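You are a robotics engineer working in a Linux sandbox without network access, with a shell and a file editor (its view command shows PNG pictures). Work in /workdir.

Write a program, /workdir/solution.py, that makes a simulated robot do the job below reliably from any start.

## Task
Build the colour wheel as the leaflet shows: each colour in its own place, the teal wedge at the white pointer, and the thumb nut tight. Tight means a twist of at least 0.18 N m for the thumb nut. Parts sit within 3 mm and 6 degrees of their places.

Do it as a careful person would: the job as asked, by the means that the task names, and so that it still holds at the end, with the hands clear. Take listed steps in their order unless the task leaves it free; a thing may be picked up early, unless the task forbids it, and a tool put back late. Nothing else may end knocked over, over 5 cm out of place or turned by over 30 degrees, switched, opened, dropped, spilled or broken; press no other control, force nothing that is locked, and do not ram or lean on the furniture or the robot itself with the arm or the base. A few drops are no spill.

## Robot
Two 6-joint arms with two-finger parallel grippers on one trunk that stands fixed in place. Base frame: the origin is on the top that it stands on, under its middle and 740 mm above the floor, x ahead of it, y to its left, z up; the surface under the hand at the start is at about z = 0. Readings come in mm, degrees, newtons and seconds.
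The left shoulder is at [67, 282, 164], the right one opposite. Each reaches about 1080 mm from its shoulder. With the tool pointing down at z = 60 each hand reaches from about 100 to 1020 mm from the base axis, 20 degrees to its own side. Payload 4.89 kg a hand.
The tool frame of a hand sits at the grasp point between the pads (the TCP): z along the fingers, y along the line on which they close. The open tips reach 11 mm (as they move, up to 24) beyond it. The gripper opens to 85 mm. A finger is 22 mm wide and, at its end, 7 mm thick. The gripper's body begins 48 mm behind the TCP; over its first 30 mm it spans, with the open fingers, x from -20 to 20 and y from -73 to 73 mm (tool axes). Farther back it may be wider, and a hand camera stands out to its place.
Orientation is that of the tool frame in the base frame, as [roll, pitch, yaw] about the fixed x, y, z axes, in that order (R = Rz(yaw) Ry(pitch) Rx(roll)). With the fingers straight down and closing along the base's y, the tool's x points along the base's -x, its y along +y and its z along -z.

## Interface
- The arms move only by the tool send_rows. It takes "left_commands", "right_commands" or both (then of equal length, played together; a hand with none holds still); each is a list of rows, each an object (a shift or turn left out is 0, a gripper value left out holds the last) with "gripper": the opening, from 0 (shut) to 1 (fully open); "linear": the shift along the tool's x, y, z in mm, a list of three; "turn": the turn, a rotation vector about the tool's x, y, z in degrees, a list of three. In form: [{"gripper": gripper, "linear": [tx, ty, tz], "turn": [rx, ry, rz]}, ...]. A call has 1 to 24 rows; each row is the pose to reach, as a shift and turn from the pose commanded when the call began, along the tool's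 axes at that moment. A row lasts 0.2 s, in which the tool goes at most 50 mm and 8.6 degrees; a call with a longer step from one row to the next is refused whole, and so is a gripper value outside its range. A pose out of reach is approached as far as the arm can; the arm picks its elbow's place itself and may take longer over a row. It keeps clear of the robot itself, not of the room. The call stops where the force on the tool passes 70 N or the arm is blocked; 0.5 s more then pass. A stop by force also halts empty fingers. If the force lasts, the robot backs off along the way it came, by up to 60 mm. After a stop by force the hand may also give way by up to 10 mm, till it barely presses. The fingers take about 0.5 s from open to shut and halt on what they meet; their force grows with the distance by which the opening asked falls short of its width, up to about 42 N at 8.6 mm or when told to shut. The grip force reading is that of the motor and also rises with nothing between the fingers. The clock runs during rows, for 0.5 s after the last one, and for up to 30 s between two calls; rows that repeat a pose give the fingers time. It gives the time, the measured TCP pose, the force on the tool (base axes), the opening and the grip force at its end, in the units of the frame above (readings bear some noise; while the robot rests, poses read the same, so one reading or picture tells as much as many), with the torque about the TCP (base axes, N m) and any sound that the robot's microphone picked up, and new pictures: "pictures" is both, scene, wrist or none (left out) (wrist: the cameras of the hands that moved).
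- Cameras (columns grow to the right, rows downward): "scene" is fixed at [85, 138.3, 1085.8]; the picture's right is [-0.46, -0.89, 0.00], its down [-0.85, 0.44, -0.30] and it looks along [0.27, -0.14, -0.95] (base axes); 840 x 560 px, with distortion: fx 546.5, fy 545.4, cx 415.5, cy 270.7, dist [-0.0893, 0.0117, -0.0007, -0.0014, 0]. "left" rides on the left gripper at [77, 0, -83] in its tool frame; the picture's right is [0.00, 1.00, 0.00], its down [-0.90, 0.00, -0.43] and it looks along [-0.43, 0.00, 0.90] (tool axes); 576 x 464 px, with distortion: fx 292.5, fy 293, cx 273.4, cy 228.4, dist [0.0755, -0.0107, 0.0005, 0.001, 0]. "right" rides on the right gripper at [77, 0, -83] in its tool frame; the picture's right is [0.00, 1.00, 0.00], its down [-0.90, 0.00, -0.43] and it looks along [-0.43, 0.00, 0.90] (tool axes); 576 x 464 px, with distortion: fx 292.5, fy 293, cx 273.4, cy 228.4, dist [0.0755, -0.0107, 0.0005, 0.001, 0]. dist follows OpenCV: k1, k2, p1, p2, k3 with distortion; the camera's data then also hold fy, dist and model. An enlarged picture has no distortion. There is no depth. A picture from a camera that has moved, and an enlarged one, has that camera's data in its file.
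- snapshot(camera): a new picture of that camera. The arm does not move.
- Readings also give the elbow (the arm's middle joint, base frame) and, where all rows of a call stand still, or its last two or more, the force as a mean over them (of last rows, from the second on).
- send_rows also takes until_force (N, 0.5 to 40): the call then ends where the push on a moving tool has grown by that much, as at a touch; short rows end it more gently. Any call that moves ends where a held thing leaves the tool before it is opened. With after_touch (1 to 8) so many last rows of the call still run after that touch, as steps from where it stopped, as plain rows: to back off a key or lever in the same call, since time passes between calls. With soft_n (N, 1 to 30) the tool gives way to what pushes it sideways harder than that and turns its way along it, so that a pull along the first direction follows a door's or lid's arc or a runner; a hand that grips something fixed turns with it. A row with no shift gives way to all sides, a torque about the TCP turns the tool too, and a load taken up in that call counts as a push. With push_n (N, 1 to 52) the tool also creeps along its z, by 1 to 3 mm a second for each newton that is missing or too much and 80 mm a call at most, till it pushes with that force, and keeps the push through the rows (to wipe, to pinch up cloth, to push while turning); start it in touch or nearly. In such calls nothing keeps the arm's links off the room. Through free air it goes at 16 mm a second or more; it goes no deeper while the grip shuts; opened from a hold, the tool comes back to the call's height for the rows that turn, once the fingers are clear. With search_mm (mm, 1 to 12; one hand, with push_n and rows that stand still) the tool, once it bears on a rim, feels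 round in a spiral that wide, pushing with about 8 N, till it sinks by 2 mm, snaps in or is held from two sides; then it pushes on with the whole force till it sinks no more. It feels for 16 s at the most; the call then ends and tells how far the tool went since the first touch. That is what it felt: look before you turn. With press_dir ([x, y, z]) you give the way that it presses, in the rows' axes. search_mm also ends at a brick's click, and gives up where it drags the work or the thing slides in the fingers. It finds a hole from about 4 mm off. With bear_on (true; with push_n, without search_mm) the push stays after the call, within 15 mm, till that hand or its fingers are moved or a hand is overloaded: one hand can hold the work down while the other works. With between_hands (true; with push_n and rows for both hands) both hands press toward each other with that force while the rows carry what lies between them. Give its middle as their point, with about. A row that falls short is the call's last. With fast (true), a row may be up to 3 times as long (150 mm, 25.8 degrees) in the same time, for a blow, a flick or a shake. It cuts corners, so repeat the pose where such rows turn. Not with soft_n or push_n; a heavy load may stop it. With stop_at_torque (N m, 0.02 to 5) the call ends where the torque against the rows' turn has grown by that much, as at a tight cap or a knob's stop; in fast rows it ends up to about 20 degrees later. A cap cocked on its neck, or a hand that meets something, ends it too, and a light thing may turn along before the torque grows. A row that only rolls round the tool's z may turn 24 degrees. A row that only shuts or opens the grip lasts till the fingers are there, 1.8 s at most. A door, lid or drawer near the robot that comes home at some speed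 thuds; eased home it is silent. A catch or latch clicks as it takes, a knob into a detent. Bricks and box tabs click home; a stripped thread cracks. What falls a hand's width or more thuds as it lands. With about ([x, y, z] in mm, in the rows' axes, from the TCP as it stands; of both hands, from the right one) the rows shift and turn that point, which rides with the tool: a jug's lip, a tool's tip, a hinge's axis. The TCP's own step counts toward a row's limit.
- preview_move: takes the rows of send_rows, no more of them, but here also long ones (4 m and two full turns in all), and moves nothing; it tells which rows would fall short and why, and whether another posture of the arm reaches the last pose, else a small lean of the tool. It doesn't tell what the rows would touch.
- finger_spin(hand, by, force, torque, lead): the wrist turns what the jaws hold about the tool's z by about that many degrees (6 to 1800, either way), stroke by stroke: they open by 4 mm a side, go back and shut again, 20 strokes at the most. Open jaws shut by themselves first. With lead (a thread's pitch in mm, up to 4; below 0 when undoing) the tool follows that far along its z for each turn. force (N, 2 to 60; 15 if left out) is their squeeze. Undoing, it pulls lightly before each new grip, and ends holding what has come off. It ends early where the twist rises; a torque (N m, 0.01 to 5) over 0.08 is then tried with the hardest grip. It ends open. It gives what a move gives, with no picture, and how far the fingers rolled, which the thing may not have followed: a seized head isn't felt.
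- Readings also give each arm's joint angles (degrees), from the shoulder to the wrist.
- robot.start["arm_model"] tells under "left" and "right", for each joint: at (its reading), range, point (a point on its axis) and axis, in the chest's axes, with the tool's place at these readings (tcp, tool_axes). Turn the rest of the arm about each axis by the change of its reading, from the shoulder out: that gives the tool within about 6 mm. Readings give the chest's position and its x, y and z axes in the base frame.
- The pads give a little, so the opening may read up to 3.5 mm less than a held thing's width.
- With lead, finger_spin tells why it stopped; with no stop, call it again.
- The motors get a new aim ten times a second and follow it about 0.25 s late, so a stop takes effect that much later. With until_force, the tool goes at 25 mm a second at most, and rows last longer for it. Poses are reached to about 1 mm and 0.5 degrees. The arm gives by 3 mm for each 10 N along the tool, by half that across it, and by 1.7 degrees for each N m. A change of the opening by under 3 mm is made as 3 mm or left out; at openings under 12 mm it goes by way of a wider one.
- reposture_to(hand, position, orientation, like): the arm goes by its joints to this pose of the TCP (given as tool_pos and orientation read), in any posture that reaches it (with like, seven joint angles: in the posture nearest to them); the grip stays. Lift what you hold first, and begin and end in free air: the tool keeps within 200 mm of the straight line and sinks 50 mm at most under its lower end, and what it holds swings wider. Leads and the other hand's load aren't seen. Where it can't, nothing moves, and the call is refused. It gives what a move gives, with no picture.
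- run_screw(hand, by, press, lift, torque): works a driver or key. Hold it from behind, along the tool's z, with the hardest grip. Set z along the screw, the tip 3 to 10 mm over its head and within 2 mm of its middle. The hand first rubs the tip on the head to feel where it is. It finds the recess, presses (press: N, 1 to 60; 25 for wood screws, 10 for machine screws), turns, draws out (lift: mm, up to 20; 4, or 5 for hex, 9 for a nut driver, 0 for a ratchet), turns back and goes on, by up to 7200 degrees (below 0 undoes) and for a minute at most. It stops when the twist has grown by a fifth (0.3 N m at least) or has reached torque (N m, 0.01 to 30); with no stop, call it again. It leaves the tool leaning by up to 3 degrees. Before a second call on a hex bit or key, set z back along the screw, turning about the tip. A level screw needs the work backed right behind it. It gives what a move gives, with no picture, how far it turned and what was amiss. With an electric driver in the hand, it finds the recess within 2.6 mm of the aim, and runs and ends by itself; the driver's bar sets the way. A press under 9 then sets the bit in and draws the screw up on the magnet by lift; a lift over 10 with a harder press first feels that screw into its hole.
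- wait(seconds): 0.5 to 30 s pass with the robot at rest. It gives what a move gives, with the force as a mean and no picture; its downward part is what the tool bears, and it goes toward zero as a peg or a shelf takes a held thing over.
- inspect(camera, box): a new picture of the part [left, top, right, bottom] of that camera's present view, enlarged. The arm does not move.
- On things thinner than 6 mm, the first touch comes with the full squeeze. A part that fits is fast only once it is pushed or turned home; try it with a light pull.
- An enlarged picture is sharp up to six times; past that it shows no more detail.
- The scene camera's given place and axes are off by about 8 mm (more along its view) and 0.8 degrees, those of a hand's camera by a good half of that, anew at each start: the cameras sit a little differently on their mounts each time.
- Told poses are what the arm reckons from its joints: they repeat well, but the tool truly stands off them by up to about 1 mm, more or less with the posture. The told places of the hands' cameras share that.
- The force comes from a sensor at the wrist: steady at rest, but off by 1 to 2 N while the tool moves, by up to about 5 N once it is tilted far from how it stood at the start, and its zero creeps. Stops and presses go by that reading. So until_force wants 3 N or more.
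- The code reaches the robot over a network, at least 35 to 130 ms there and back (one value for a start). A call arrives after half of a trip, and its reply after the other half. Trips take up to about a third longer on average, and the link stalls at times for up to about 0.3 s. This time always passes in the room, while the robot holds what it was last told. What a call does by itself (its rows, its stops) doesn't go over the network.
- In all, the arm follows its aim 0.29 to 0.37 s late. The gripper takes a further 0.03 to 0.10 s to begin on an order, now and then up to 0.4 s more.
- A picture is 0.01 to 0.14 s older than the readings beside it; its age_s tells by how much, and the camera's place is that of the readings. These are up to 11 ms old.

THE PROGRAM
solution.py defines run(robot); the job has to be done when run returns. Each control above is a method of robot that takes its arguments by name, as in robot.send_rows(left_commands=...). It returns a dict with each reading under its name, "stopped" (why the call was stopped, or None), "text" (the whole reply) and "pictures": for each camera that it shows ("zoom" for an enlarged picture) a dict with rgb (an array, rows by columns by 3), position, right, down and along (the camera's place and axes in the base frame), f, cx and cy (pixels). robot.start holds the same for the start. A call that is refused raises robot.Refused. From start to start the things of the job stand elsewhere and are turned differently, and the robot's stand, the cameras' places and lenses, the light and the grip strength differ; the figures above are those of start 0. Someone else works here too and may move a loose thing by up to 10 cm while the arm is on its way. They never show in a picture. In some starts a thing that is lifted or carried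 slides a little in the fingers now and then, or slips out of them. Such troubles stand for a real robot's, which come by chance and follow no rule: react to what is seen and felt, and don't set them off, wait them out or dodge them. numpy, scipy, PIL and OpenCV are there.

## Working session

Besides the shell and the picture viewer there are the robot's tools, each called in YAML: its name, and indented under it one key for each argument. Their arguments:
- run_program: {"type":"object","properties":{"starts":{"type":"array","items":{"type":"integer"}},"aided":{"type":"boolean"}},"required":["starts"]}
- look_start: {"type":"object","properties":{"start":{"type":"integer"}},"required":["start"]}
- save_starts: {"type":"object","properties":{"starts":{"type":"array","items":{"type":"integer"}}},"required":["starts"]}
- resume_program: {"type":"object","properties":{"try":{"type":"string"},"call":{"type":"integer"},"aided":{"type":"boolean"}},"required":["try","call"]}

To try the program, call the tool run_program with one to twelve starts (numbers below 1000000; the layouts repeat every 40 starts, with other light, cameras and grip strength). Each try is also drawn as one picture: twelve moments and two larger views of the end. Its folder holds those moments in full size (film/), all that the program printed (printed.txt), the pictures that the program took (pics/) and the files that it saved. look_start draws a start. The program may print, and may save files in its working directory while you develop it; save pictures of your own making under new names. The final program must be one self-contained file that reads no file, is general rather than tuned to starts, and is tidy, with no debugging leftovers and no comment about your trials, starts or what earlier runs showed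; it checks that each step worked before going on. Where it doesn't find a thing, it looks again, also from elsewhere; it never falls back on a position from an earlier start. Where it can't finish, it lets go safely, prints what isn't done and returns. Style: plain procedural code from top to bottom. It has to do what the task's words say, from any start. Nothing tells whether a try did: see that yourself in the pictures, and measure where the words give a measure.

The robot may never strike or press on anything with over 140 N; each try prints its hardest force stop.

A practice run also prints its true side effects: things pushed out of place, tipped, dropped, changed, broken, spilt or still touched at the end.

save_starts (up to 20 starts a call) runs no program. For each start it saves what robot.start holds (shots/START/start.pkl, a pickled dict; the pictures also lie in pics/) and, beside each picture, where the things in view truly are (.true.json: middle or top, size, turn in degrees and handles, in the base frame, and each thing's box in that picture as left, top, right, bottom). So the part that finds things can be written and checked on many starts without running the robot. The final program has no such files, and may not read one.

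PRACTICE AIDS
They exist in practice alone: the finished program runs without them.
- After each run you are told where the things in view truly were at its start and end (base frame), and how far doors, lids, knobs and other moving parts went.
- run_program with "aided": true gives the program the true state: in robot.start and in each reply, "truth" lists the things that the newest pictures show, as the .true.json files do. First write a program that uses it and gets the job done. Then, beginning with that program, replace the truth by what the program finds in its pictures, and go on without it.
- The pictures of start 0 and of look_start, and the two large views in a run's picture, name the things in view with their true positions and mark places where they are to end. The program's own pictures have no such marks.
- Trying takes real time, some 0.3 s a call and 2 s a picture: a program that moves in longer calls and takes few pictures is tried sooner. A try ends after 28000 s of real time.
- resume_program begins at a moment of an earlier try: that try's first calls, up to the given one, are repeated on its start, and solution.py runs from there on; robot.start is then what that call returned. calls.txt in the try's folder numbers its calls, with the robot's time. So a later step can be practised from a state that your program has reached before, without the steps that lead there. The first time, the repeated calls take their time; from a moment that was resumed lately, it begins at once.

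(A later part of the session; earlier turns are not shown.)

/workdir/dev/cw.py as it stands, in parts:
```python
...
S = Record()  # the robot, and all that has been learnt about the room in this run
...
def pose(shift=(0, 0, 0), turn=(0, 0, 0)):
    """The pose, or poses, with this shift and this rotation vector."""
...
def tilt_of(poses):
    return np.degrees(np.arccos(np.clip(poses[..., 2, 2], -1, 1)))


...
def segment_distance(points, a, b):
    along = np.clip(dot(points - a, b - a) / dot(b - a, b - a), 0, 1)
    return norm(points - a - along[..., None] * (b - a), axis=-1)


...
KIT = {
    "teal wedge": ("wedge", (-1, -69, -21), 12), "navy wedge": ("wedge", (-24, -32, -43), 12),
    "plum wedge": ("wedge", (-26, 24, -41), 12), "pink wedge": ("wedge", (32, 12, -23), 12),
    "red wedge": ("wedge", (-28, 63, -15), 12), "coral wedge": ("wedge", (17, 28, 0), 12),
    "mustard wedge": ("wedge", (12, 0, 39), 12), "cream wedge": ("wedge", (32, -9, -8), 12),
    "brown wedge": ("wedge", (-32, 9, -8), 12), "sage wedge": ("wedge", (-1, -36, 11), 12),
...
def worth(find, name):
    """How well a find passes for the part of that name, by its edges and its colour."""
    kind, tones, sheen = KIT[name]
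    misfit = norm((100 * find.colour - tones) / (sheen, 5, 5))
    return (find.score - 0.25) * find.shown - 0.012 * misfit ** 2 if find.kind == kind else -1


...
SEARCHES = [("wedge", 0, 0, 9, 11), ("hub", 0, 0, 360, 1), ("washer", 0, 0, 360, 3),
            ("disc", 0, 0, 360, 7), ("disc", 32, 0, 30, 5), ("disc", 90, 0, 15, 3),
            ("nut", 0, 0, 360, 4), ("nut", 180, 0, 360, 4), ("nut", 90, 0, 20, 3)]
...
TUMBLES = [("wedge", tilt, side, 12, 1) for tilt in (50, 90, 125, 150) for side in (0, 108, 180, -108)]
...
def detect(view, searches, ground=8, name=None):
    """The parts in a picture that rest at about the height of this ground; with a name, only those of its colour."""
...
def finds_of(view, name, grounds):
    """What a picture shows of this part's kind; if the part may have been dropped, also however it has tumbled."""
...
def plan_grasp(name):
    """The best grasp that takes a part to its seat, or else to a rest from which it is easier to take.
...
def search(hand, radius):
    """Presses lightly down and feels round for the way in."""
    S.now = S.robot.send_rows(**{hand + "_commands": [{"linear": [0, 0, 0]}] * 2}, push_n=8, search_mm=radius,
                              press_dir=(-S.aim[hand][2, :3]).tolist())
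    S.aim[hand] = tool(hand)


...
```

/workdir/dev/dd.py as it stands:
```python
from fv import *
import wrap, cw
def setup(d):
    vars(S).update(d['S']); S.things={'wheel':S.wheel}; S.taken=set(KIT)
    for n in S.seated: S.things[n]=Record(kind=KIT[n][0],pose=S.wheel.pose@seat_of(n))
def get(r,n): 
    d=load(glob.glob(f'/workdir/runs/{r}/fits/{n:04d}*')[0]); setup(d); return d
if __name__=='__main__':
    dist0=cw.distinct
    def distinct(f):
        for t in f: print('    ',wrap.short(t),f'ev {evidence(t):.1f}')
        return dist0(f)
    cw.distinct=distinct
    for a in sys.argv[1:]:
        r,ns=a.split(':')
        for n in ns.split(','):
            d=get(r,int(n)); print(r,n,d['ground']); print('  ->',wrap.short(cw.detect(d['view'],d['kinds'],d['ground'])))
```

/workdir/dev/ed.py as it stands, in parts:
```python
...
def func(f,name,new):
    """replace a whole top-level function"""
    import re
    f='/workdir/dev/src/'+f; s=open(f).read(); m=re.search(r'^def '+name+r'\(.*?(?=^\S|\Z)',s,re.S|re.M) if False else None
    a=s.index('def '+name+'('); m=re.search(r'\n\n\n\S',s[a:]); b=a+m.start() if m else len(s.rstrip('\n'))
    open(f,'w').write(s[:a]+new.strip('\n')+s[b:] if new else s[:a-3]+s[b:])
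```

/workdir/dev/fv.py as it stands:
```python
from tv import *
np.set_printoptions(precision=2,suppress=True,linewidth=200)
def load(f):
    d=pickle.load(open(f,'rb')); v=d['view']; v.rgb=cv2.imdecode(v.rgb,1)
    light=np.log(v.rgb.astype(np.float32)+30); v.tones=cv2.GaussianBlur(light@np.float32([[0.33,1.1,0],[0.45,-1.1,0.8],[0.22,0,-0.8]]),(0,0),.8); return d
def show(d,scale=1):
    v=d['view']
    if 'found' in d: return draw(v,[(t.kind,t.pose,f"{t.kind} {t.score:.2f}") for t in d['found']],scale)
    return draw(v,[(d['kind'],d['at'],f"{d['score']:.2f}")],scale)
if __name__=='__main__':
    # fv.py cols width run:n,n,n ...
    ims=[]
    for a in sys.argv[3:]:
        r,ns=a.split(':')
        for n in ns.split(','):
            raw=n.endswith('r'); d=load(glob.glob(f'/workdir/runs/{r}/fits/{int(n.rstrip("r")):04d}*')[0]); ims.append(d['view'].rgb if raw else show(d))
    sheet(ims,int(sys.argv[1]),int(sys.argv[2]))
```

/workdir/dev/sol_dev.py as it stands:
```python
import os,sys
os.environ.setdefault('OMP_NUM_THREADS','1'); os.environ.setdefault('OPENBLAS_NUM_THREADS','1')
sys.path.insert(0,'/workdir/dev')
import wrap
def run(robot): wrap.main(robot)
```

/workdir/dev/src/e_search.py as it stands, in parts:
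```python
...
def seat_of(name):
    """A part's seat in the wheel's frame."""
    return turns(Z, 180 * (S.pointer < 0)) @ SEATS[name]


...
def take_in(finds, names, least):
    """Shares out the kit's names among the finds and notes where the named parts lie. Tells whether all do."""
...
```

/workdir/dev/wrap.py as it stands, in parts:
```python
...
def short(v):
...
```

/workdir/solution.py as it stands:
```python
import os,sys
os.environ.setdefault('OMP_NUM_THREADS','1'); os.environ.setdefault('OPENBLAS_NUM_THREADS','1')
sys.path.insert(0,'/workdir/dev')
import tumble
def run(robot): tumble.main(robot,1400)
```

View /workdir/dev/a.png

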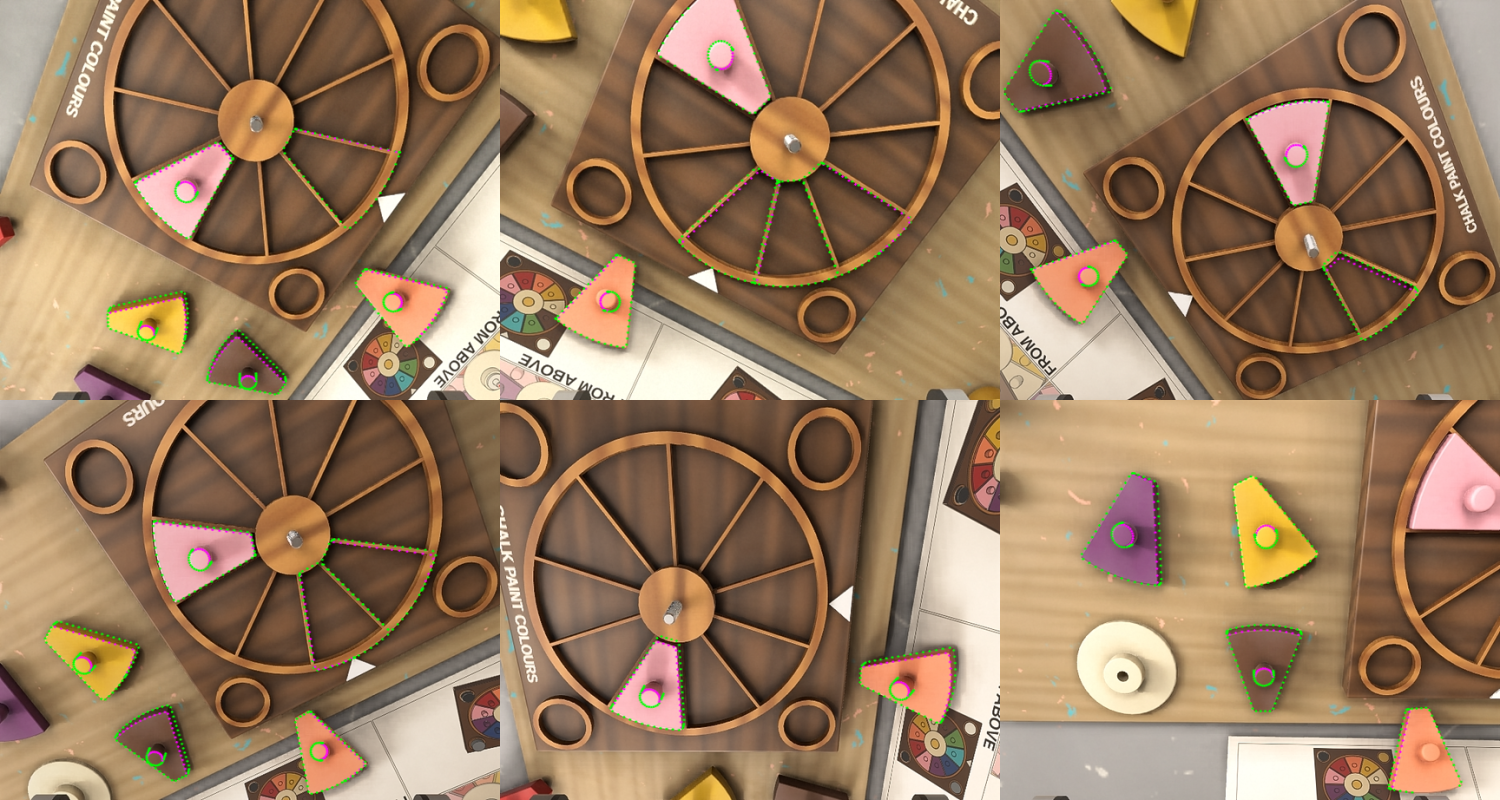

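```bash
cd /workdir/dev; export OMP_NUM_THREADS=1 OPENBLAS_NUM_THREADS=1; cat > t11.py <<'E'
from dd import *
for run,ns in (('027_start176',(31,37,43,55,139,151)),('027_start174',(11,17,215,221))):
  for n in ns:
    d=get(run,n); v=d['view']
    for name in 'brown wedge','coral wedge':
        f=finds_of(v,name,[44])
        print(n,name[:5],[wrap.short(t)[5:]+f" w{worth(t,name):.2f}" for t in f if tilt_of(t.pose)>40 or worth(t,name)>0.1])
E
python3 t11.py
```

```text
31 brown ['[375.5 -15.7  61.6]t103 s0.63 c[-36.   0. -10.] w0.34']
31 coral []
37 brown ['[413.5   3.   70.2]t172 s0.91 c[-18.  17.  10.] w0.45', '[407.6  69.1  69. ]t153 s0.73 c[-61.  14.   2.] w0.35']
37 coral ['[344.3  97.8  55.5]t175 s0.73 c[-19.  17.  13.] w0.23']
43 brown ['[310.1   3.   56.7]t155 s0.75 c[-43.  13.   0.] w0.45', '[371.9 -11.6  62.4]t179 s0.78 c[-32.  15.   7.] w0.41', '[398.9   7.8  62.9]t180 s0.84 c[-48.  16.  11.] w0.38', '[408.7  75.8  56.7]t167 s0.74 c[-25.  19.  17.] w0.15']
43 coral ['[417.1  41.3  65.6]t165 s0.90 c[-26.  21.  14.] w0.38']
55 brown ['[376.4 -18.2  54.8]t158 s0.76 c[-52.  10.  -5.] w0.47', '[415.1  34.   64.3]t171 s0.86 c[-12.  22.  12.] w0.29', '[376.9  98.4  49.8]t165 s0.89 c[-14.  18.  12.] w0.39', '[311.2  72.   65.1]t168 s0.75 c[ 5. 16. 10.] w0.21']
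55 coral ['[415.1  34.   64.1]t171 s0.85 c[-12.  22.  12.] w0.44', '[375.6  96.1  60.3]t155 s0.81 c[-15.  19.  12.] w0.38', '[408.9  70.9  57.1]t161 s0.82 c[-9. 19. 14.] w0.38']
139 brown ['[371.8 -28.9  78.5]t173 s0.89 c[ 5. 17. 13.] w0.27', '[309.7   1.1  61.6]t153 s0.77 c[-32.  17.   6.] w0.39']
139 coral ['[337.7  91.1  55.6]t180 s0.76 c[-4. 17. 14.] w0.32']
151 brown ['[407.3  73.   58.3]t152 s0.72 c[-19.  19.  16.] w0.13']
151 coral ['[414.9  37.9  64. ]t156 s0.82 c[-22.  22.  14.] w0.34', '[402.8  78.8  59.3]t156 s0.75 c[-24.  19.  15.] w0.22']
11 brown []
11 coral []
17 brown ['[337.3 -17.7  63.5]t163 s0.89 c[-16.  15.   4.] w0.53', '[376.1 -15.5  66.1]t170 s0.85 c[-18.  16.  11.] w0.39', '[405.1   7.4  65.8]t180 s0.72 c[-25.  19.  13.] w0.21']
17 coral []
215 brown []
215 coral []
221 brown ['[435.3 -61.3  58.2]t0 s0.80 c[11. 30.  2.] w0.12', '[403.9  80.1  64.8]t164 s0.78 c[-15.  19.  15.] w0.20']
221 coral ['[435.3 -61.3  58.2]t0 s0.80 c[11. 30.  2.] w0.54']
```

```bash
cd /workdir/dev; export OMP_NUM_THREADS=1 OPENBLAS_NUM_THREADS=1; python3 - <<'E'
from ed import *
func('e_search.py','finds_of','''
def mimics(view, find, poses):
    """Whether a find may be a wedge or a seat at one of the poses, as a wedge's plain underside fits those as well."""
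    eye = view.camera[:3, 3]
    apart = segment_distance(poses[:, :3, 3] + 10 * Z, eye, 2 * find.pose[:3, 3] - eye)
    return tilt_of(find.pose) > 135 and ((apart < 16) & (poses[:, :3, 0] @ find.pose[:3, 0] > 0.75)).any()


def finds_of(view, name, grounds):
    """What a picture shows of this part's kind; if the part may have been dropped, also however it has tumbled."""
    kind = KIT[name][0]
    searches, tumbles = ([search for search in table if search[0] == kind] for table in (SEARCHES, TUMBLES))
    finds = [find for ground in grounds for find in detect(view, searches, ground)]
    if name not in S.taken or not tumbles or (kind == "wedge" and any(worth(find, name) > 0.35 for find in finds)):
        return distinct(finds)
    tumbled = [find for ground in grounds for find in detect(view, tumbles, ground, name)]
    alike = np.array([find.pose for find in finds] + [S.wheel.pose @ seat_of(other) for other in list(KIT)[:10]])
    return distinct(finds + [find for find in tumbled if kind != "wedge" or not mimics(view, find, alike)])
''')
E
python3 build.py; python3 t11.py; python3 - <<'E'
from dd import *
for n in (17,23,29,35,41,47):
    d=get('027_start174',n); v=d['view']; f=finds_of(v,'pink wedge',[44]); S.things.pop('pink wedge',None)
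    print(n,take_in(f,['pink wedge'],.25),wrap.short(S.things.get('pink wedge')))
    if 'pink wedge' in S.things: S.misses=[]; print('  ',wrap.short(plan_grasp('pink wedge')))
E
```

```text
31 brown ['[375.5 -15.7  61.6]t103 s0.63 c[-36.   0. -10.] w0.34']
31 coral []
37 brown []
37 coral []
43 brown []
43 coral []
55 brown []
55 coral []
139 brown []
139 coral []
151 brown []
151 coral []
11 brown []
11 coral []
17 brown []
17 coral []
215 brown []
215 coral []
221 brown ['[435.3 -61.3  58.2]t0 s0.80 c[11. 30.  2.] w0.12']
221 coral ['[435.3 -61.3  58.2]t0 s0.80 c[11. 30.  2.] w0.54']
17 True wedge[312.3  61.7  53.3]t152 s0.95 c[ 27.  -4. -20.]
   plan(left cost 345 rest 70 w41 lean 125 U[-19. 348.  77. -15.  61.  86.])
23 False None
29 True wedge[312.5  61.9  56.2]t148 s0.89 c[ 39.  -8. -23.]
   plan(left cost 273 rest 50 w41 lean 100 U[ -4. 272.  76.  -0.  36. -71.])
35 True wedge[312.1  62.2  56.1]t150 s0.88 c[ 34.  -5. -22.]
   plan(left cost 277 rest 50 w41 lean 100 U[ -5. 278.  76.   2.  38. -75.])
41 True wedge[313.1  62.1  53.4]t152 s0.87 c[ 46.  -5. -24.]
   plan(left cost 345 rest 70 w41 lean 125 U[-18. 347.  77. -16.  61. -94.])
47 True wedge[313.   62.2  55.6]t151 s0.87 c[ 43. -10. -24.]
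   plan(left cost 269 rest 50 w41 lean 100 U[ -3. 266.  75.   4.  35. -68.])
```

```bash
cd /workdir; cp dev/sol_dev.py solution.py
```

```text
(no output)
```

run_program:
  starts: [243,245,246,248,250,252,254,256,257,258,259,261]

```text
start 243: the program ran to its end; ended at 1251 s after 793 calls; force stops 0; side effects: none; picture: runs/028_start243/film.png
truly, at the start (base frame, mm): teal wedge middle [164.0, -267.0, 16.0], turned -177.0 degrees; navy wedge middle [258.0, 179.0, 28.0], turned -65.0 degrees; plum wedge middle [358.0, -294.0, 28.0], turned -110.0 degrees; pink wedge middle [362.0, 180.0, 28.0], turned 90.0 degrees; red wedge middle [257.0, -233.0, 28.0], turned 9.0 degrees; coral wedge middle [484.0, 171.0, 28.0], turned -163.0 degrees; mustard wedge middle [358.0, -201.0, 28.0], turned -65.0 degrees; cream wedge middle [243.0, 278.0, 28.0], turned 24.0 degrees; brown wedge middle [462.0, -200.0, 28.0], turned 90.0 degrees; sage wedge middle [358.0, 275.0, 28.0], turned -80.0 degrees; white sample disc middle [208.0, 375.0, 23.0], turned 85.0 degrees; grey sample disc middle [265.0, 370.0, 23.0], turned -90.0 degrees; black sample disc middle [445.0, 370.0, 23.0], turned -90.0 degrees; gold sample disc middle [460.0, 275.0, 23.0], turned -90.0 degrees; hub plate middle [465.0, -310.0, 21.0], turned -90.0 degrees; steel washer middle [330.0, -395.0, 22.0], turned -90.0 degrees
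truly, at the end (base frame, mm): teal wedge middle [415.0, -8.0, 51.0], turned -90.0 degrees; navy wedge middle [404.0, -46.0, 51.0], turned -126.0 degrees; plum wedge middle [372.0, -69.0, 51.0], turned -162.0 degrees; pink wedge middle [333.0, -69.0, 51.0], turned 163.0 degrees; red wedge middle [301.0, -46.0, 51.0], turned 126.0 degrees; coral wedge middle [290.0, -8.0, 51.0], turned 90.0 degrees; mustard wedge middle [302.0, 29.0, 51.0], turned 54.0 degrees; cream wedge middle [334.0, 53.0, 51.0], turned 18.0 degrees; brown wedge middle [372.0, 52.0, 51.0], turned -18.0 degrees; sage wedge middle [404.0, 29.0, 51.0], turned -53.0 degrees; white sample disc middle [449.0, 88.0, 47.0], turned 46.0 degrees; grey sample disc middle [448.0, -105.0, 47.0], turned -147.0 degrees; black sample disc middle [256.0, -104.0, 47.0], turned -154.0 degrees; gold sample disc middle [257.0, 88.0, 47.0], turned -122.0 degrees; hub plate middle [353.0, -7.0, 59.0], turned -40.0 degrees; thumb nut middle [353.0, -8.0, 85.0], turned -178.0 degrees
The wheel is built and the thumb nut is tight.

start 245: the program ran to its end; ended at 1314 s after 878 calls; force stops 0; side effects: none; picture: runs/028_start245/film.png
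truly, at the start (base frame, mm): teal wedge middle [227.0, -313.0, 28.0], turned 126.0 degrees; navy wedge middle [194.0, 226.0, 24.0], turned -143.0 degrees; plum wedge middle [358.0, -244.0, 28.0], turned -110.0 degrees; pink wedge middle [362.0, 230.0, 28.0], turned 90.0 degrees; red wedge middle [240.0, -154.0, 28.0], turned 105.0 degrees; coral wedge middle [458.0, 230.0, 28.0], turned -90.0 degrees; mustard wedge middle [358.0, -151.0, 28.0], turned -65.0 degrees; cream wedge middle [246.0, 349.0, 28.0], turned 176.0 degrees; brown wedge middle [462.0, -150.0, 28.0], turned 90.0 degrees; sage wedge middle [358.0, 325.0, 28.0], turned -80.0 degrees; white sample disc middle [355.0, 420.0, 23.0], turned -90.0 degrees; grey sample disc middle [214.0, 483.0, 18.0], turned -18.0 degrees; black sample disc middle [445.0, 420.0, 23.0], turned -90.0 degrees; gold sample disc middle [460.0, 325.0, 23.0], turned -90.0 degrees; hub plate middle [465.0, -260.0, 21.0], turned -90.0 degrees; steel washer middle [330.0, -345.0, 22.0], turned -90.0 degrees
truly, at the end (base frame, mm): teal wedge middle [416.0, 41.0, 51.0], turned -90.0 degrees; navy wedge middle [404.0, 3.0, 51.0], turned -126.0 degrees; plum wedge middle [372.0, -20.0, 51.0], turned -162.0 degrees; pink wedge middle [333.0, -20.0, 51.0], turned 162.0 degrees; red wedge middle [301.0, 4.0, 51.0], turned 126.0 degrees; coral wedge middle [289.0, 42.0, 51.0], turned 90.0 degrees; mustard wedge middle [301.0, 79.0, 51.0], turned 54.0 degrees; cream wedge middle [333.0, 102.0, 51.0], turned 18.0 degrees; brown wedge middle [372.0, 102.0, 51.0], turned -18.0 degrees; sage wedge middle [404.0, 79.0, 51.0], turned -54.0 degrees; white sample disc middle [449.0, 137.0, 47.0], turned -139.0 degrees; grey sample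 disc middle [448.0, -55.0, 47.0], turned 125.0 degrees; black sample disc middle [256.0, -54.0, 47.0], turned -170.0 degrees; gold sample disc middle [257.0, 138.0, 47.0], turned -133.0 degrees; hub plate middle [353.0, 41.0, 59.0], turned -54.0 degrees; steel washer middle [353.0, 42.0, 70.0], turned -38.0 degrees
The wheel is built and the thumb nut is tight.

start 246: the program ran to its end; ended at 1181 s after 806 calls; force stops 0; side effects: none; picture: runs/028_start246/film.png
truly, at the start (base frame, mm): teal wedge middle [185.0, -311.0, 28.0], turned -47.0 degrees; navy wedge middle [208.0, 179.0, 28.0], turned -65.0 degrees; plum wedge middle [308.0, -294.0, 28.0], turned -110.0 degrees; pink wedge middle [312.0, 180.0, 28.0], turned 90.0 degrees; red wedge middle [208.0, -200.0, 28.0], turned -80.0 degrees; coral wedge middle [408.0, 180.0, 28.0], turned -90.0 degrees; mustard wedge middle [308.0, -201.0, 28.0], turned -65.0 degrees; cream wedge middle [208.0, 276.0, 28.0], turned -110.0 degrees; brown wedge middle [412.0, -200.0, 28.0], turned 90.0 degrees; sage wedge middle [308.0, 275.0, 28.0], turned -80.0 degrees; white sample disc middle [305.0, 370.0, 23.0], turned -90.0 degrees; grey sample disc middle [236.0, 399.0, 23.0], turned -68.0 degrees; black sample disc middle [395.0, 370.0, 23.0], turned -90.0 degrees; gold sample disc middle [410.0, 275.0, 23.0], turned -90.0 degrees; hub plate middle [415.0, -310.0, 21.0], turned -90.0 degrees; steel washer middle [280.0, -395.0, 22.0], turned -90.0 degrees
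truly, at the end (base frame, mm): teal wedge middle [367.0, -12.0, 51.0], turned -90.0 degrees; navy wedge middle [354.0, -49.0, 51.0], turned -126.0 degrees; plum wedge middle [322.0, -72.0, 51.0], turned -162.0 degrees; pink wedge middle [283.0, -73.0, 51.0], turned 162.0 degrees; red wedge middle [252.0, -49.0, 51.0], turned 126.0 degrees; coral wedge middle [239.0, -12.0, 51.0], turned 90.0 degrees; mustard wedge middle [251.0, 26.0, 51.0], turned 54.0 degrees; cream wedge middle [283.0, 49.0, 51.0], turned 18.0 degrees; brown wedge middle [323.0, 49.0, 51.0], turned -18.0 degrees; sage wedge middle [355.0, 26.0, 51.0], turned -54.0 degrees; white sample disc middle [399.0, 85.0, 47.0], turned -138.0 degrees; grey sample disc middle [399.0, -108.0, 47.0], turned -30.0 degrees; black sample disc middle [207.0, -108.0, 47.0], turned -155.0 degrees; gold sample disc middle [207.0, 84.0, 47.0], turned -128.0 degrees; hub plate middle [302.0, -12.0, 59.0], turned -60.0 degrees; steel washer middle [303.0, -12.0, 70.0], turned -21.0 degrees
The wheel is built and the thumb nut is tight.

start 248: the program ran to its end; ended at 1282 s after 818 calls; force stops 0; side effects: none; picture: runs/028_start248/film.png
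truly, at the start (base frame, mm): teal wedge middle [191.0, -245.0, 24.0], turned 61.0 degrees; navy wedge middle [157.0, 224.0, 16.0], turned -20.0 degrees; plum wedge middle [358.0, -244.0, 28.0], turned -110.0 degrees; pink wedge middle [362.0, 230.0, 28.0], turned 90.0 degrees; red wedge middle [258.0, -150.0, 28.0], turned -80.0 degrees; coral wedge middle [458.0, 230.0, 28.0], turned -90.0 degrees; mustard wedge middle [358.0, -151.0, 28.0], turned -65.0 degrees; cream wedge middle [191.0, 376.0, 23.0], turned -168.0 degrees; brown wedge middle [459.0, -140.0, 28.0], turned 81.0 degrees; sage wedge middle [358.0, 325.0, 28.0], turned -80.0 degrees; white sample disc middle [240.0, 484.0, 17.0], turned 171.0 degrees; grey sample disc middle [311.0, 424.0, 23.0], turned 125.0 degrees; black sample disc middle [445.0, 420.0, 23.0], turned -90.0 degrees; gold sample disc middle [460.0, 325.0, 23.0], turned -90.0 degrees; hub plate middle [465.0, -260.0, 21.0], turned -90.0 degrees; steel washer middle [330.0, -345.0, 22.0], turned -90.0 degrees
truly, at the end (base frame, mm): teal wedge middle [417.0, 40.0, 51.0], turned -90.0 degrees; navy wedge middle [404.0, 3.0, 51.0], turned -126.0 degrees; plum wedge middle [372.0, -19.0, 51.0], turned -162.0 degrees; pink wedge middle [333.0, -20.0, 51.0], turned 162.0 degrees; red wedge middle [301.0, 4.0, 51.0], turned 125.0 degrees; coral wedge middle [289.0, 42.0, 51.0], turned 89.0 degrees; mustard wedge middle [303.0, 78.0, 51.0], turned 54.0 degrees; cream wedge middle [333.0, 102.0, 51.0], turned 17.0 degrees; brown wedge middle [372.0, 101.0, 51.0], turned -18.0 degrees; sage wedge middle [405.0, 78.0, 51.0], turned -53.0 degrees; white sample disc middle [449.0, 137.0, 47.0], turned 72.0 degrees; grey sample disc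 middle [448.0, -56.0, 47.0], turned 58.0 degrees; black sample disc middle [257.0, -54.0, 47.0], turned -168.0 degrees; gold sample disc middle [257.0, 137.0, 47.0], turned -125.0 degrees; hub plate middle [353.0, 41.0, 59.0], turned -55.0 degrees; thumb nut middle [353.0, 41.0, 85.0], turned -158.0 degrees
The wheel is built and the thumb nut is tight.

start 250: the program ran to its end; ended at 1210 s after 814 calls; force stops 0; side effects: none; picture: runs/028_start250/film.png
truly, at the start (base frame, mm): teal wedge middle [167.0, -120.0, 20.0], turned -56.0 degrees; navy wedge middle [258.0, 429.0, 28.0], turned -65.0 degrees; plum wedge middle [358.0, -44.0, 28.0], turned -110.0 degrees; pink wedge middle [362.0, 430.0, 28.0], turned 90.0 degrees; red wedge middle [166.0, 33.0, 16.0], turned -109.0 degrees; coral wedge middle [458.0, 430.0, 28.0], turned -90.0 degrees; mustard wedge middle [358.0, 49.0, 28.0], turned -65.0 degrees; cream wedge middle [171.0, 557.0, 21.0], turned 95.0 degrees; brown wedge middle [462.0, 50.0, 28.0], turned 90.0 degrees; sage wedge middle [358.0, 525.0, 28.0], turned -80.0 degrees; white sample disc middle [355.0, 620.0, 23.0], turned -90.0 degrees; grey sample disc middle [219.0, 657.0, 23.0], turned -108.0 degrees; black sample disc middle [445.0, 620.0, 23.0], turned -90.0 degrees; gold sample disc middle [460.0, 525.0, 23.0], turned -90.0 degrees; hub plate middle [465.0, -60.0, 21.0], turned -90.0 degrees; steel washer middle [330.0, -145.0, 22.0], turned -90.0 degrees
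truly, at the end (base frame, mm): teal wedge middle [415.0, 241.0, 51.0], turned -90.0 degrees; navy wedge middle [403.0, 204.0, 51.0], turned -126.0 degrees; plum wedge middle [371.0, 181.0, 51.0], turned -162.0 degrees; pink wedge middle [332.0, 181.0, 51.0], turned 162.0 degrees; red wedge middle [301.0, 204.0, 51.0], turned 126.0 degrees; coral wedge middle [288.0, 241.0, 51.0], turned 90.0 degrees; mustard wedge middle [300.0, 279.0, 51.0], turned 54.0 degrees; cream wedge middle [332.0, 302.0, 51.0], turned 18.0 degrees; brown wedge middle [372.0, 302.0, 51.0], turned -18.0 degrees; sage wedge middle [403.0, 278.0, 51.0], turned -54.0 degrees; white sample disc middle [447.0, 337.0, 47.0], turned -138.0 degrees; grey sample disc middle [448.0, 145.0, 47.0], turned 138.0 degrees; black sample disc middle [256.0, 145.0, 47.0], turned -163.0 degrees; gold sample disc middle [255.0, 337.0, 47.0], turned -47.0 degrees; hub plate middle [351.0, 241.0, 59.0], turned -69.0 degrees; steel washer middle [351.0, 241.0, 70.0], turned -54.0 degrees
The wheel is built and the thumb nut is tight.

start 252: the program ran to its end; ended at 1284 s after 843 calls; force stops 0; side effects: none; picture: runs/028_start252/film.png
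truly, at the start (base frame, mm): teal wedge middle [225.0, -317.0, 28.0], turned 151.0 degrees; navy wedge middle [166.0, 197.0, 16.0], turned -16.0 degrees; plum wedge middle [358.0, -244.0, 28.0], turned -110.0 degrees; pink wedge middle [362.0, 230.0, 28.0], turned 90.0 degrees; red wedge middle [185.0, -187.0, 24.0], turned 118.0 degrees; coral wedge middle [458.0, 230.0, 28.0], turned -90.0 degrees; mustard wedge middle [323.0, -136.0, 28.0], turned -100.0 degrees; cream wedge middle [197.0, 344.0, 25.0], turned 172.0 degrees; brown wedge middle [462.0, -150.0, 28.0], turned 90.0 degrees; sage wedge middle [358.0, 325.0, 28.0], turned -80.0 degrees; white sample disc middle [355.0, 420.0, 23.0], turned -90.0 degrees; grey sample disc middle [248.0, 457.0, 23.0], turned -30.0 degrees; black sample disc middle [445.0, 420.0, 23.0], turned -90.0 degrees; gold sample disc middle [460.0, 325.0, 23.0], turned -90.0 degrees; hub plate middle [465.0, -260.0, 21.0], turned -90.0 degrees; steel washer middle [330.0, -345.0, 22.0], turned -90.0 degrees
truly, at the end (base frame, mm): teal wedge middle [417.0, 38.0, 51.0], turned -90.0 degrees; navy wedge middle [405.0, 0.0, 51.0], turned -126.0 degrees; plum wedge middle [373.0, -22.0, 51.0], turned -162.0 degrees; pink wedge middle [334.0, -22.0, 51.0], turned 162.0 degrees; red wedge middle [302.0, 1.0, 51.0], turned 126.0 degrees; coral wedge middle [291.0, 38.0, 51.0], turned 90.0 degrees; mustard wedge middle [303.0, 75.0, 51.0], turned 54.0 degrees; cream wedge middle [334.0, 98.0, 51.0], turned 18.0 degrees; brown wedge middle [373.0, 99.0, 51.0], turned -18.0 degrees; sage wedge middle [406.0, 75.0, 51.0], turned -54.0 degrees; white sample disc middle [450.0, 134.0, 47.0], turned -132.0 degrees; grey sample disc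 middle [450.0, -58.0, 47.0], turned 2.0 degrees; black sample disc middle [257.0, -58.0, 47.0], turned -166.0 degrees; gold sample disc middle [258.0, 134.0, 47.0], turned -127.0 degrees; hub plate middle [354.0, 38.0, 59.0], turned -49.0 degrees; steel washer middle [354.0, 38.0, 70.0], turned -42.0 degrees
The wheel is built and the thumb nut is tight.

start 254: the program ran to its end; ended at 1226 s after 828 calls; force stops 0; side effects: none; picture: runs/028_start254/film.png
truly, at the start (base frame, mm): teal wedge middle [164.0, -297.0, 16.0], turned -66.0 degrees; navy wedge middle [218.0, 229.0, 28.0], turned 47.0 degrees; plum wedge middle [358.0, -244.0, 28.0], turned -110.0 degrees; pink wedge middle [362.0, 230.0, 28.0], turned 90.0 degrees; red wedge middle [159.0, -168.0, 16.0], turned 14.0 degrees; coral wedge middle [458.0, 230.0, 28.0], turned -90.0 degrees; mustard wedge middle [358.0, -151.0, 28.0], turned -65.0 degrees; cream wedge middle [192.0, 345.0, 25.0], turned 141.0 degrees; brown wedge middle [462.0, -150.0, 28.0], turned 90.0 degrees; sage wedge middle [358.0, 325.0, 28.0], turned -80.0 degrees; white sample disc middle [320.0, 397.0, 23.0], turned -177.0 degrees; grey sample disc middle [227.0, 429.0, 23.0], turned -69.0 degrees; black sample disc middle [445.0, 420.0, 23.0], turned -90.0 degrees; gold sample disc middle [460.0, 325.0, 23.0], turned -90.0 degrees; hub plate middle [465.0, -260.0, 21.0], turned -90.0 degrees; steel washer middle [330.0, -345.0, 22.0], turned -90.0 degrees
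truly, at the end (base frame, mm): teal wedge middle [416.0, 41.0, 51.0], turned -90.0 degrees; navy wedge middle [403.0, 5.0, 51.0], turned -126.0 degrees; plum wedge middle [371.0, -20.0, 51.0], turned -162.0 degrees; pink wedge middle [332.0, -19.0, 51.0], turned 162.0 degrees; red wedge middle [301.0, 5.0, 51.0], turned 126.0 degrees; coral wedge middle [288.0, 42.0, 51.0], turned 90.0 degrees; mustard wedge middle [301.0, 79.0, 51.0], turned 54.0 degrees; cream wedge middle [333.0, 103.0, 51.0], turned 18.0 degrees; brown wedge middle [372.0, 102.0, 51.0], turned -18.0 degrees; sage wedge middle [404.0, 79.0, 51.0], turned -53.0 degrees; white sample disc middle [448.0, 138.0, 47.0], turned 132.0 degrees; grey sample disc middle [448.0, -54.0, 47.0], turned -18.0 degrees; black sample disc middle [256.0, -55.0, 47.0], turned -162.0 degrees; gold sample disc middle [256.0, 137.0, 47.0], turned -125.0 degrees; hub plate middle [353.0, 42.0, 59.0], turned -53.0 degrees; thumb nut middle [352.0, 41.0, 85.0], turned -66.0 degrees
The wheel is built and the thumb nut is tight.

start 256: the program ran to its end; ended at 1310 s after 854 calls; force stops 0; side effects: none; picture: runs/028_start256/film.png
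truly, at the start (base frame, mm): teal wedge middle [163.0, -298.0, 16.0], turned 85.0 degrees; navy wedge middle [153.0, 276.0, 16.0], turned -146.0 degrees; plum wedge middle [358.0, -244.0, 28.0], turned -110.0 degrees; pink wedge middle [362.0, 230.0, 28.0], turned 90.0 degrees; red wedge middle [197.0, -154.0, 26.0], turned 135.0 degrees; coral wedge middle [458.0, 230.0, 28.0], turned -90.0 degrees; mustard wedge middle [358.0, -151.0, 28.0], turned -65.0 degrees; cream wedge middle [258.0, 326.0, 28.0], turned -110.0 degrees; brown wedge middle [462.0, -150.0, 28.0], turned 90.0 degrees; sage wedge middle [358.0, 325.0, 28.0], turned -80.0 degrees; white sample disc middle [316.0, 435.0, 23.0], turned 33.0 degrees; grey sample disc middle [254.0, 434.0, 23.0], turned 60.0 degrees; black sample disc middle [445.0, 420.0, 23.0], turned -90.0 degrees; gold sample disc middle [460.0, 325.0, 23.0], turned -90.0 degrees; hub plate middle [465.0, -260.0, 21.0], turned -90.0 degrees; steel washer middle [330.0, -345.0, 22.0], turned -90.0 degrees
truly, at the end (base frame, mm): teal wedge middle [418.0, 41.0, 51.0], turned -90.0 degrees; navy wedge middle [405.0, 3.0, 51.0], turned -126.0 degrees; plum wedge middle [373.0, -20.0, 51.0], turned -162.0 degrees; pink wedge middle [334.0, -19.0, 51.0], turned 161.0 degrees; red wedge middle [303.0, 4.0, 51.0], turned 126.0 degrees; coral wedge middle [290.0, 42.0, 51.0], turned 90.0 degrees; brown wedge middle [374.0, 102.0, 51.0], turned -18.0 degrees; sage wedge middle [405.0, 79.0, 51.0], turned -54.0 degrees; white sample disc middle [450.0, 137.0, 47.0], turned -22.0 degrees; grey sample disc middle [449.0, -56.0, 47.0], turned -17.0 degrees; black sample disc middle [257.0, -55.0, 47.0], turned -153.0 degrees; gold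 sample disc middle [258.0, 138.0, 47.0], turned -122.0 degrees; hub plate middle [354.0, 40.0, 59.0], turned -62.0 degrees; steel washer middle [354.0, 41.0, 70.0], turned -33.0 degrees; thumb nut middle [354.0, 41.0, 85.0], turned -10.0 degrees; light switch rocker middle [735.0, 400.0, 453.0], turned to 7.0 degrees (shut -7.0, open 7.0)
truly, parts that move: light switch rocker turns from -7 (shut) to 7 (open) degrees: 7 at the start, 7 to 7 on the way, 7 at the end
The wheel is built and the thumb nut is tight.

start 257: the program ran to its end; ended at 1343 s after 808 calls; force stops 0; side effects: none; picture: runs/028_start257/film.png
truly, at the start (base frame, mm): teal wedge middle [186.0, -280.0, 22.0], turned -27.0 degrees; navy wedge middle [167.0, 169.0, 16.0], turned 38.0 degrees; plum wedge middle [358.0, -244.0, 28.0], turned -110.0 degrees; pink wedge middle [362.0, 230.0, 28.0], turned 90.0 degrees; red wedge middle [184.0, -164.0, 23.0], turned -105.0 degrees; coral wedge middle [458.0, 230.0, 28.0], turned -90.0 degrees; mustard wedge middle [358.0, -151.0, 28.0], turned -65.0 degrees; cream wedge middle [172.0, 329.0, 16.0], turned -178.0 degrees; brown wedge middle [454.0, -142.0, 28.0], turned 25.0 degrees; sage wedge middle [358.0, 325.0, 28.0], turned -80.0 degrees; white sample disc middle [304.0, 483.0, 17.0], turned -55.0 degrees; grey sample disc middle [231.0, 406.0, 23.0], turned -80.0 degrees; black sample disc middle [289.0, 421.0, 23.0], turned 80.0 degrees; gold sample disc middle [460.0, 325.0, 23.0], turned -90.0 degrees; hub plate middle [465.0, -260.0, 21.0], turned -90.0 degrees; steel washer middle [330.0, -345.0, 22.0], turned -90.0 degrees
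truly, at the end (base frame, mm): teal wedge middle [415.0, 40.0, 51.0], turned -90.0 degrees; navy wedge middle [404.0, 3.0, 51.0], turned -126.0 degrees; plum wedge middle [371.0, -20.0, 51.0], turned -162.0 degrees; pink wedge middle [331.0, -20.0, 51.0], turned 162.0 degrees; red wedge middle [299.0, 3.0, 51.0], turned 125.0 degrees; coral wedge middle [288.0, 41.0, 51.0], turned 90.0 degrees; mustard wedge middle [300.0, 78.0, 51.0], turned 54.0 degrees; cream wedge middle [333.0, 101.0, 51.0], turned 18.0 degrees; brown wedge middle [371.0, 101.0, 51.0], turned -18.0 degrees; sage wedge middle [403.0, 77.0, 51.0], turned -54.0 degrees; white sample disc middle [448.0, 136.0, 47.0], turned -145.0 degrees; grey sample disc middle [447.0, -56.0, 47.0], turned -28.0 degrees; black sample disc middle [255.0, -55.0, 47.0], turned -1.0 degrees; gold sample disc middle [256.0, 137.0, 47.0], turned -127.0 degrees; hub plate middle [352.0, 41.0, 59.0], turned -47.0 degrees; steel washer middle [352.0, 41.0, 70.0], turned -41.0 degrees
The wheel is built and the thumb nut is tight.

start 258: the program ran to its end; ended at 1969 s after 1376 calls; force stops 0; side effects: none; picture: runs/028_start258/film.png
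truly, at the start (base frame, mm): teal wedge middle [183.0, -72.0, 22.0], turned -147.0 degrees; navy wedge middle [285.0, 436.0, 28.0], turned -177.0 degrees; plum wedge middle [358.0, -44.0, 28.0], turned -110.0 degrees; pink wedge middle [362.0, 430.0, 28.0], turned 90.0 degrees; red wedge middle [258.0, 50.0, 28.0], turned -80.0 degrees; coral wedge middle [458.0, 430.0, 28.0], turned -90.0 degrees; mustard wedge middle [358.0, 49.0, 28.0], turned -65.0 degrees; cream wedge middle [158.0, 571.0, 16.0], turned 36.0 degrees; brown wedge middle [462.0, 50.0, 28.0], turned 90.0 degrees; sage wedge middle [358.0, 525.0, 28.0], turned -80.0 degrees; white sample disc middle [322.0, 662.0, 23.0], turned 82.0 degrees; grey sample disc middle [263.0, 646.0, 23.0], turned 1.0 degrees; black sample disc middle [445.0, 620.0, 23.0], turned -90.0 degrees; gold sample disc middle [460.0, 525.0, 23.0], turned -90.0 degrees; hub plate middle [465.0, -60.0, 21.0], turned -90.0 degrees; steel washer middle [330.0, -145.0, 22.0], turned -90.0 degrees
truly, at the end (base frame, mm): teal wedge middle [419.0, 240.0, 52.0], turned -91.0 degrees; navy wedge middle [407.0, 202.0, 52.0], turned -126.0 degrees; plum wedge middle [375.0, 180.0, 52.0], turned -162.0 degrees; pink wedge middle [336.0, 179.0, 52.0], turned 163.0 degrees; red wedge middle [305.0, 203.0, 52.0], turned 126.0 degrees; coral wedge middle [293.0, 240.0, 52.0], turned 90.0 degrees; mustard wedge middle [304.0, 278.0, 52.0], turned 54.0 degrees; cream wedge middle [336.0, 300.0, 52.0], turned 18.0 degrees; brown wedge middle [375.0, 301.0, 52.0], turned -18.0 degrees; sage wedge middle [407.0, 278.0, 52.0], turned -54.0 degrees; white sample disc middle [451.0, 336.0, 47.0], turned 25.0 degrees; grey sample disc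 middle [451.0, 144.0, 47.0], turned -93.0 degrees; black sample disc middle [259.0, 145.0, 47.0], turned -169.0 degrees; gold sample disc middle [259.0, 335.0, 47.0], turned -112.0 degrees; hub plate middle [356.0, 240.0, 59.0], turned -54.0 degrees; steel washer middle [356.0, 240.0, 70.0], turned -54.0 degrees
Not done: thumb nut

start 259: the program ran to its end; ended at 1351 s after 853 calls; force stops 0; side effects: none; picture: runs/028_start259/film.png
truly, at the start (base frame, mm): teal wedge middle [178.0, -250.0, 22.0], turned -99.0 degrees; navy wedge middle [169.0, 236.0, 16.0], turned -101.0 degrees; plum wedge middle [358.0, -244.0, 28.0], turned -110.0 degrees; pink wedge middle [362.0, 230.0, 28.0], turned 90.0 degrees; red wedge middle [186.0, -157.0, 21.0], turned -156.0 degrees; coral wedge middle [458.0, 230.0, 28.0], turned -90.0 degrees; mustard wedge middle [347.0, -148.0, 28.0], turned 105.0 degrees; cream wedge middle [195.0, 343.0, 25.0], turned -125.0 degrees; brown wedge middle [462.0, -150.0, 28.0], turned 90.0 degrees; sage wedge middle [358.0, 325.0, 28.0], turned -80.0 degrees; white sample disc middle [195.0, 463.0, 18.0], turned 100.0 degrees; grey sample disc middle [299.0, 404.0, 23.0], turned -162.0 degrees; black sample disc middle [445.0, 420.0, 23.0], turned -90.0 degrees; gold sample disc middle [312.0, 482.0, 18.0], turned -145.0 degrees; hub plate middle [465.0, -260.0, 21.0], turned -90.0 degrees; steel washer middle [330.0, -345.0, 22.0], turned -90.0 degrees
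truly, at the end (base frame, mm): teal wedge middle [416.0, 41.0, 51.0], turned -90.0 degrees; navy wedge middle [404.0, 4.0, 51.0], turned -126.0 degrees; plum wedge middle [372.0, -20.0, 51.0], turned -162.0 degrees; pink wedge middle [333.0, -19.0, 51.0], turned 162.0 degrees; red wedge middle [301.0, 4.0, 51.0], turned 126.0 degrees; coral wedge middle [289.0, 42.0, 51.0], turned 90.0 degrees; mustard wedge middle [301.0, 80.0, 51.0], turned 54.0 degrees; cream wedge middle [333.0, 102.0, 51.0], turned 18.0 degrees; brown wedge middle [372.0, 102.0, 51.0], turned -18.0 degrees; sage wedge middle [404.0, 79.0, 51.0], turned -54.0 degrees; white sample disc middle [448.0, 138.0, 47.0], turned 3.0 degrees; grey sample disc middle [448.0, -54.0, 47.0], turned 140.0 degrees; black sample disc middle [256.0, -54.0, 47.0], turned -157.0 degrees; gold sample disc middle [256.0, 138.0, 47.0], turned 111.0 degrees; hub plate middle [352.0, 42.0, 59.0], turned -55.0 degrees; steel washer middle [353.0, 42.0, 70.0], turned -39.0 degrees
The wheel is built and the thumb nut is tight.

start 261: the program ran to its end; ended at 1345 s after 881 calls; force stops 0; side effects: none; picture: runs/028_start261/film.png
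truly, at the start (base frame, mm): navy wedge middle [170.0, 254.0, 16.0], turned 179.0 degrees; plum wedge middle [358.0, -244.0, 28.0], turned -110.0 degrees; pink wedge middle [362.0, 230.0, 28.0], turned 90.0 degrees; red wedge middle [258.0, -150.0, 28.0], turned -80.0 degrees; coral wedge middle [478.0, 226.0, 28.0], turned -98.0 degrees; mustard wedge middle [358.0, -151.0, 28.0], turned -65.0 degrees; cream wedge middle [258.0, 326.0, 28.0], turned -110.0 degrees; brown wedge middle [462.0, -150.0, 28.0], turned 90.0 degrees; sage wedge middle [358.0, 325.0, 28.0], turned -80.0 degrees; white sample disc middle [294.0, 479.0, 19.0], turned -7.0 degrees; grey sample disc middle [275.0, 413.0, 23.0], turned -101.0 degrees; black sample disc middle [445.0, 420.0, 23.0], turned -90.0 degrees; gold sample disc middle [460.0, 325.0, 23.0], turned -90.0 degrees; hub plate middle [465.0, -260.0, 21.0], turned -90.0 degrees; steel washer middle [330.0, -345.0, 22.0], turned -90.0 degrees; colour leaflet middle [631.0, 40.0, 133.0], turned -90.0 degrees
truly, at the end (base frame, mm): teal wedge middle [417.0, 39.0, 51.0], turned -90.0 degrees; navy wedge middle [405.0, 1.0, 51.0], turned -126.0 degrees; plum wedge middle [373.0, -21.0, 51.0], turned -162.0 degrees; pink wedge middle [334.0, -21.0, 51.0], turned 162.0 degrees; red wedge middle [302.0, 1.0, 51.0], turned 126.0 degrees; coral wedge middle [290.0, 39.0, 51.0], turned 90.0 degrees; mustard wedge middle [302.0, 76.0, 51.0], turned 54.0 degrees; cream wedge middle [334.0, 100.0, 51.0], turned 18.0 degrees; brown wedge middle [373.0, 99.0, 51.0], turned -18.0 degrees; sage wedge middle [405.0, 76.0, 51.0], turned -53.0 degrees; white sample disc middle [449.0, 135.0, 47.0], turned -42.0 degrees; grey sample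 disc middle [449.0, -57.0, 47.0], turned -173.0 degrees; black sample disc middle [258.0, -57.0, 47.0], turned -163.0 degrees; gold sample disc middle [257.0, 135.0, 47.0], turned -124.0 degrees; hub plate middle [354.0, 39.0, 59.0], turned -46.0 degrees; steel washer middle [354.0, 39.0, 70.0], turned -38.0 degrees
The wheel is built and the thumb nut is tight.
```

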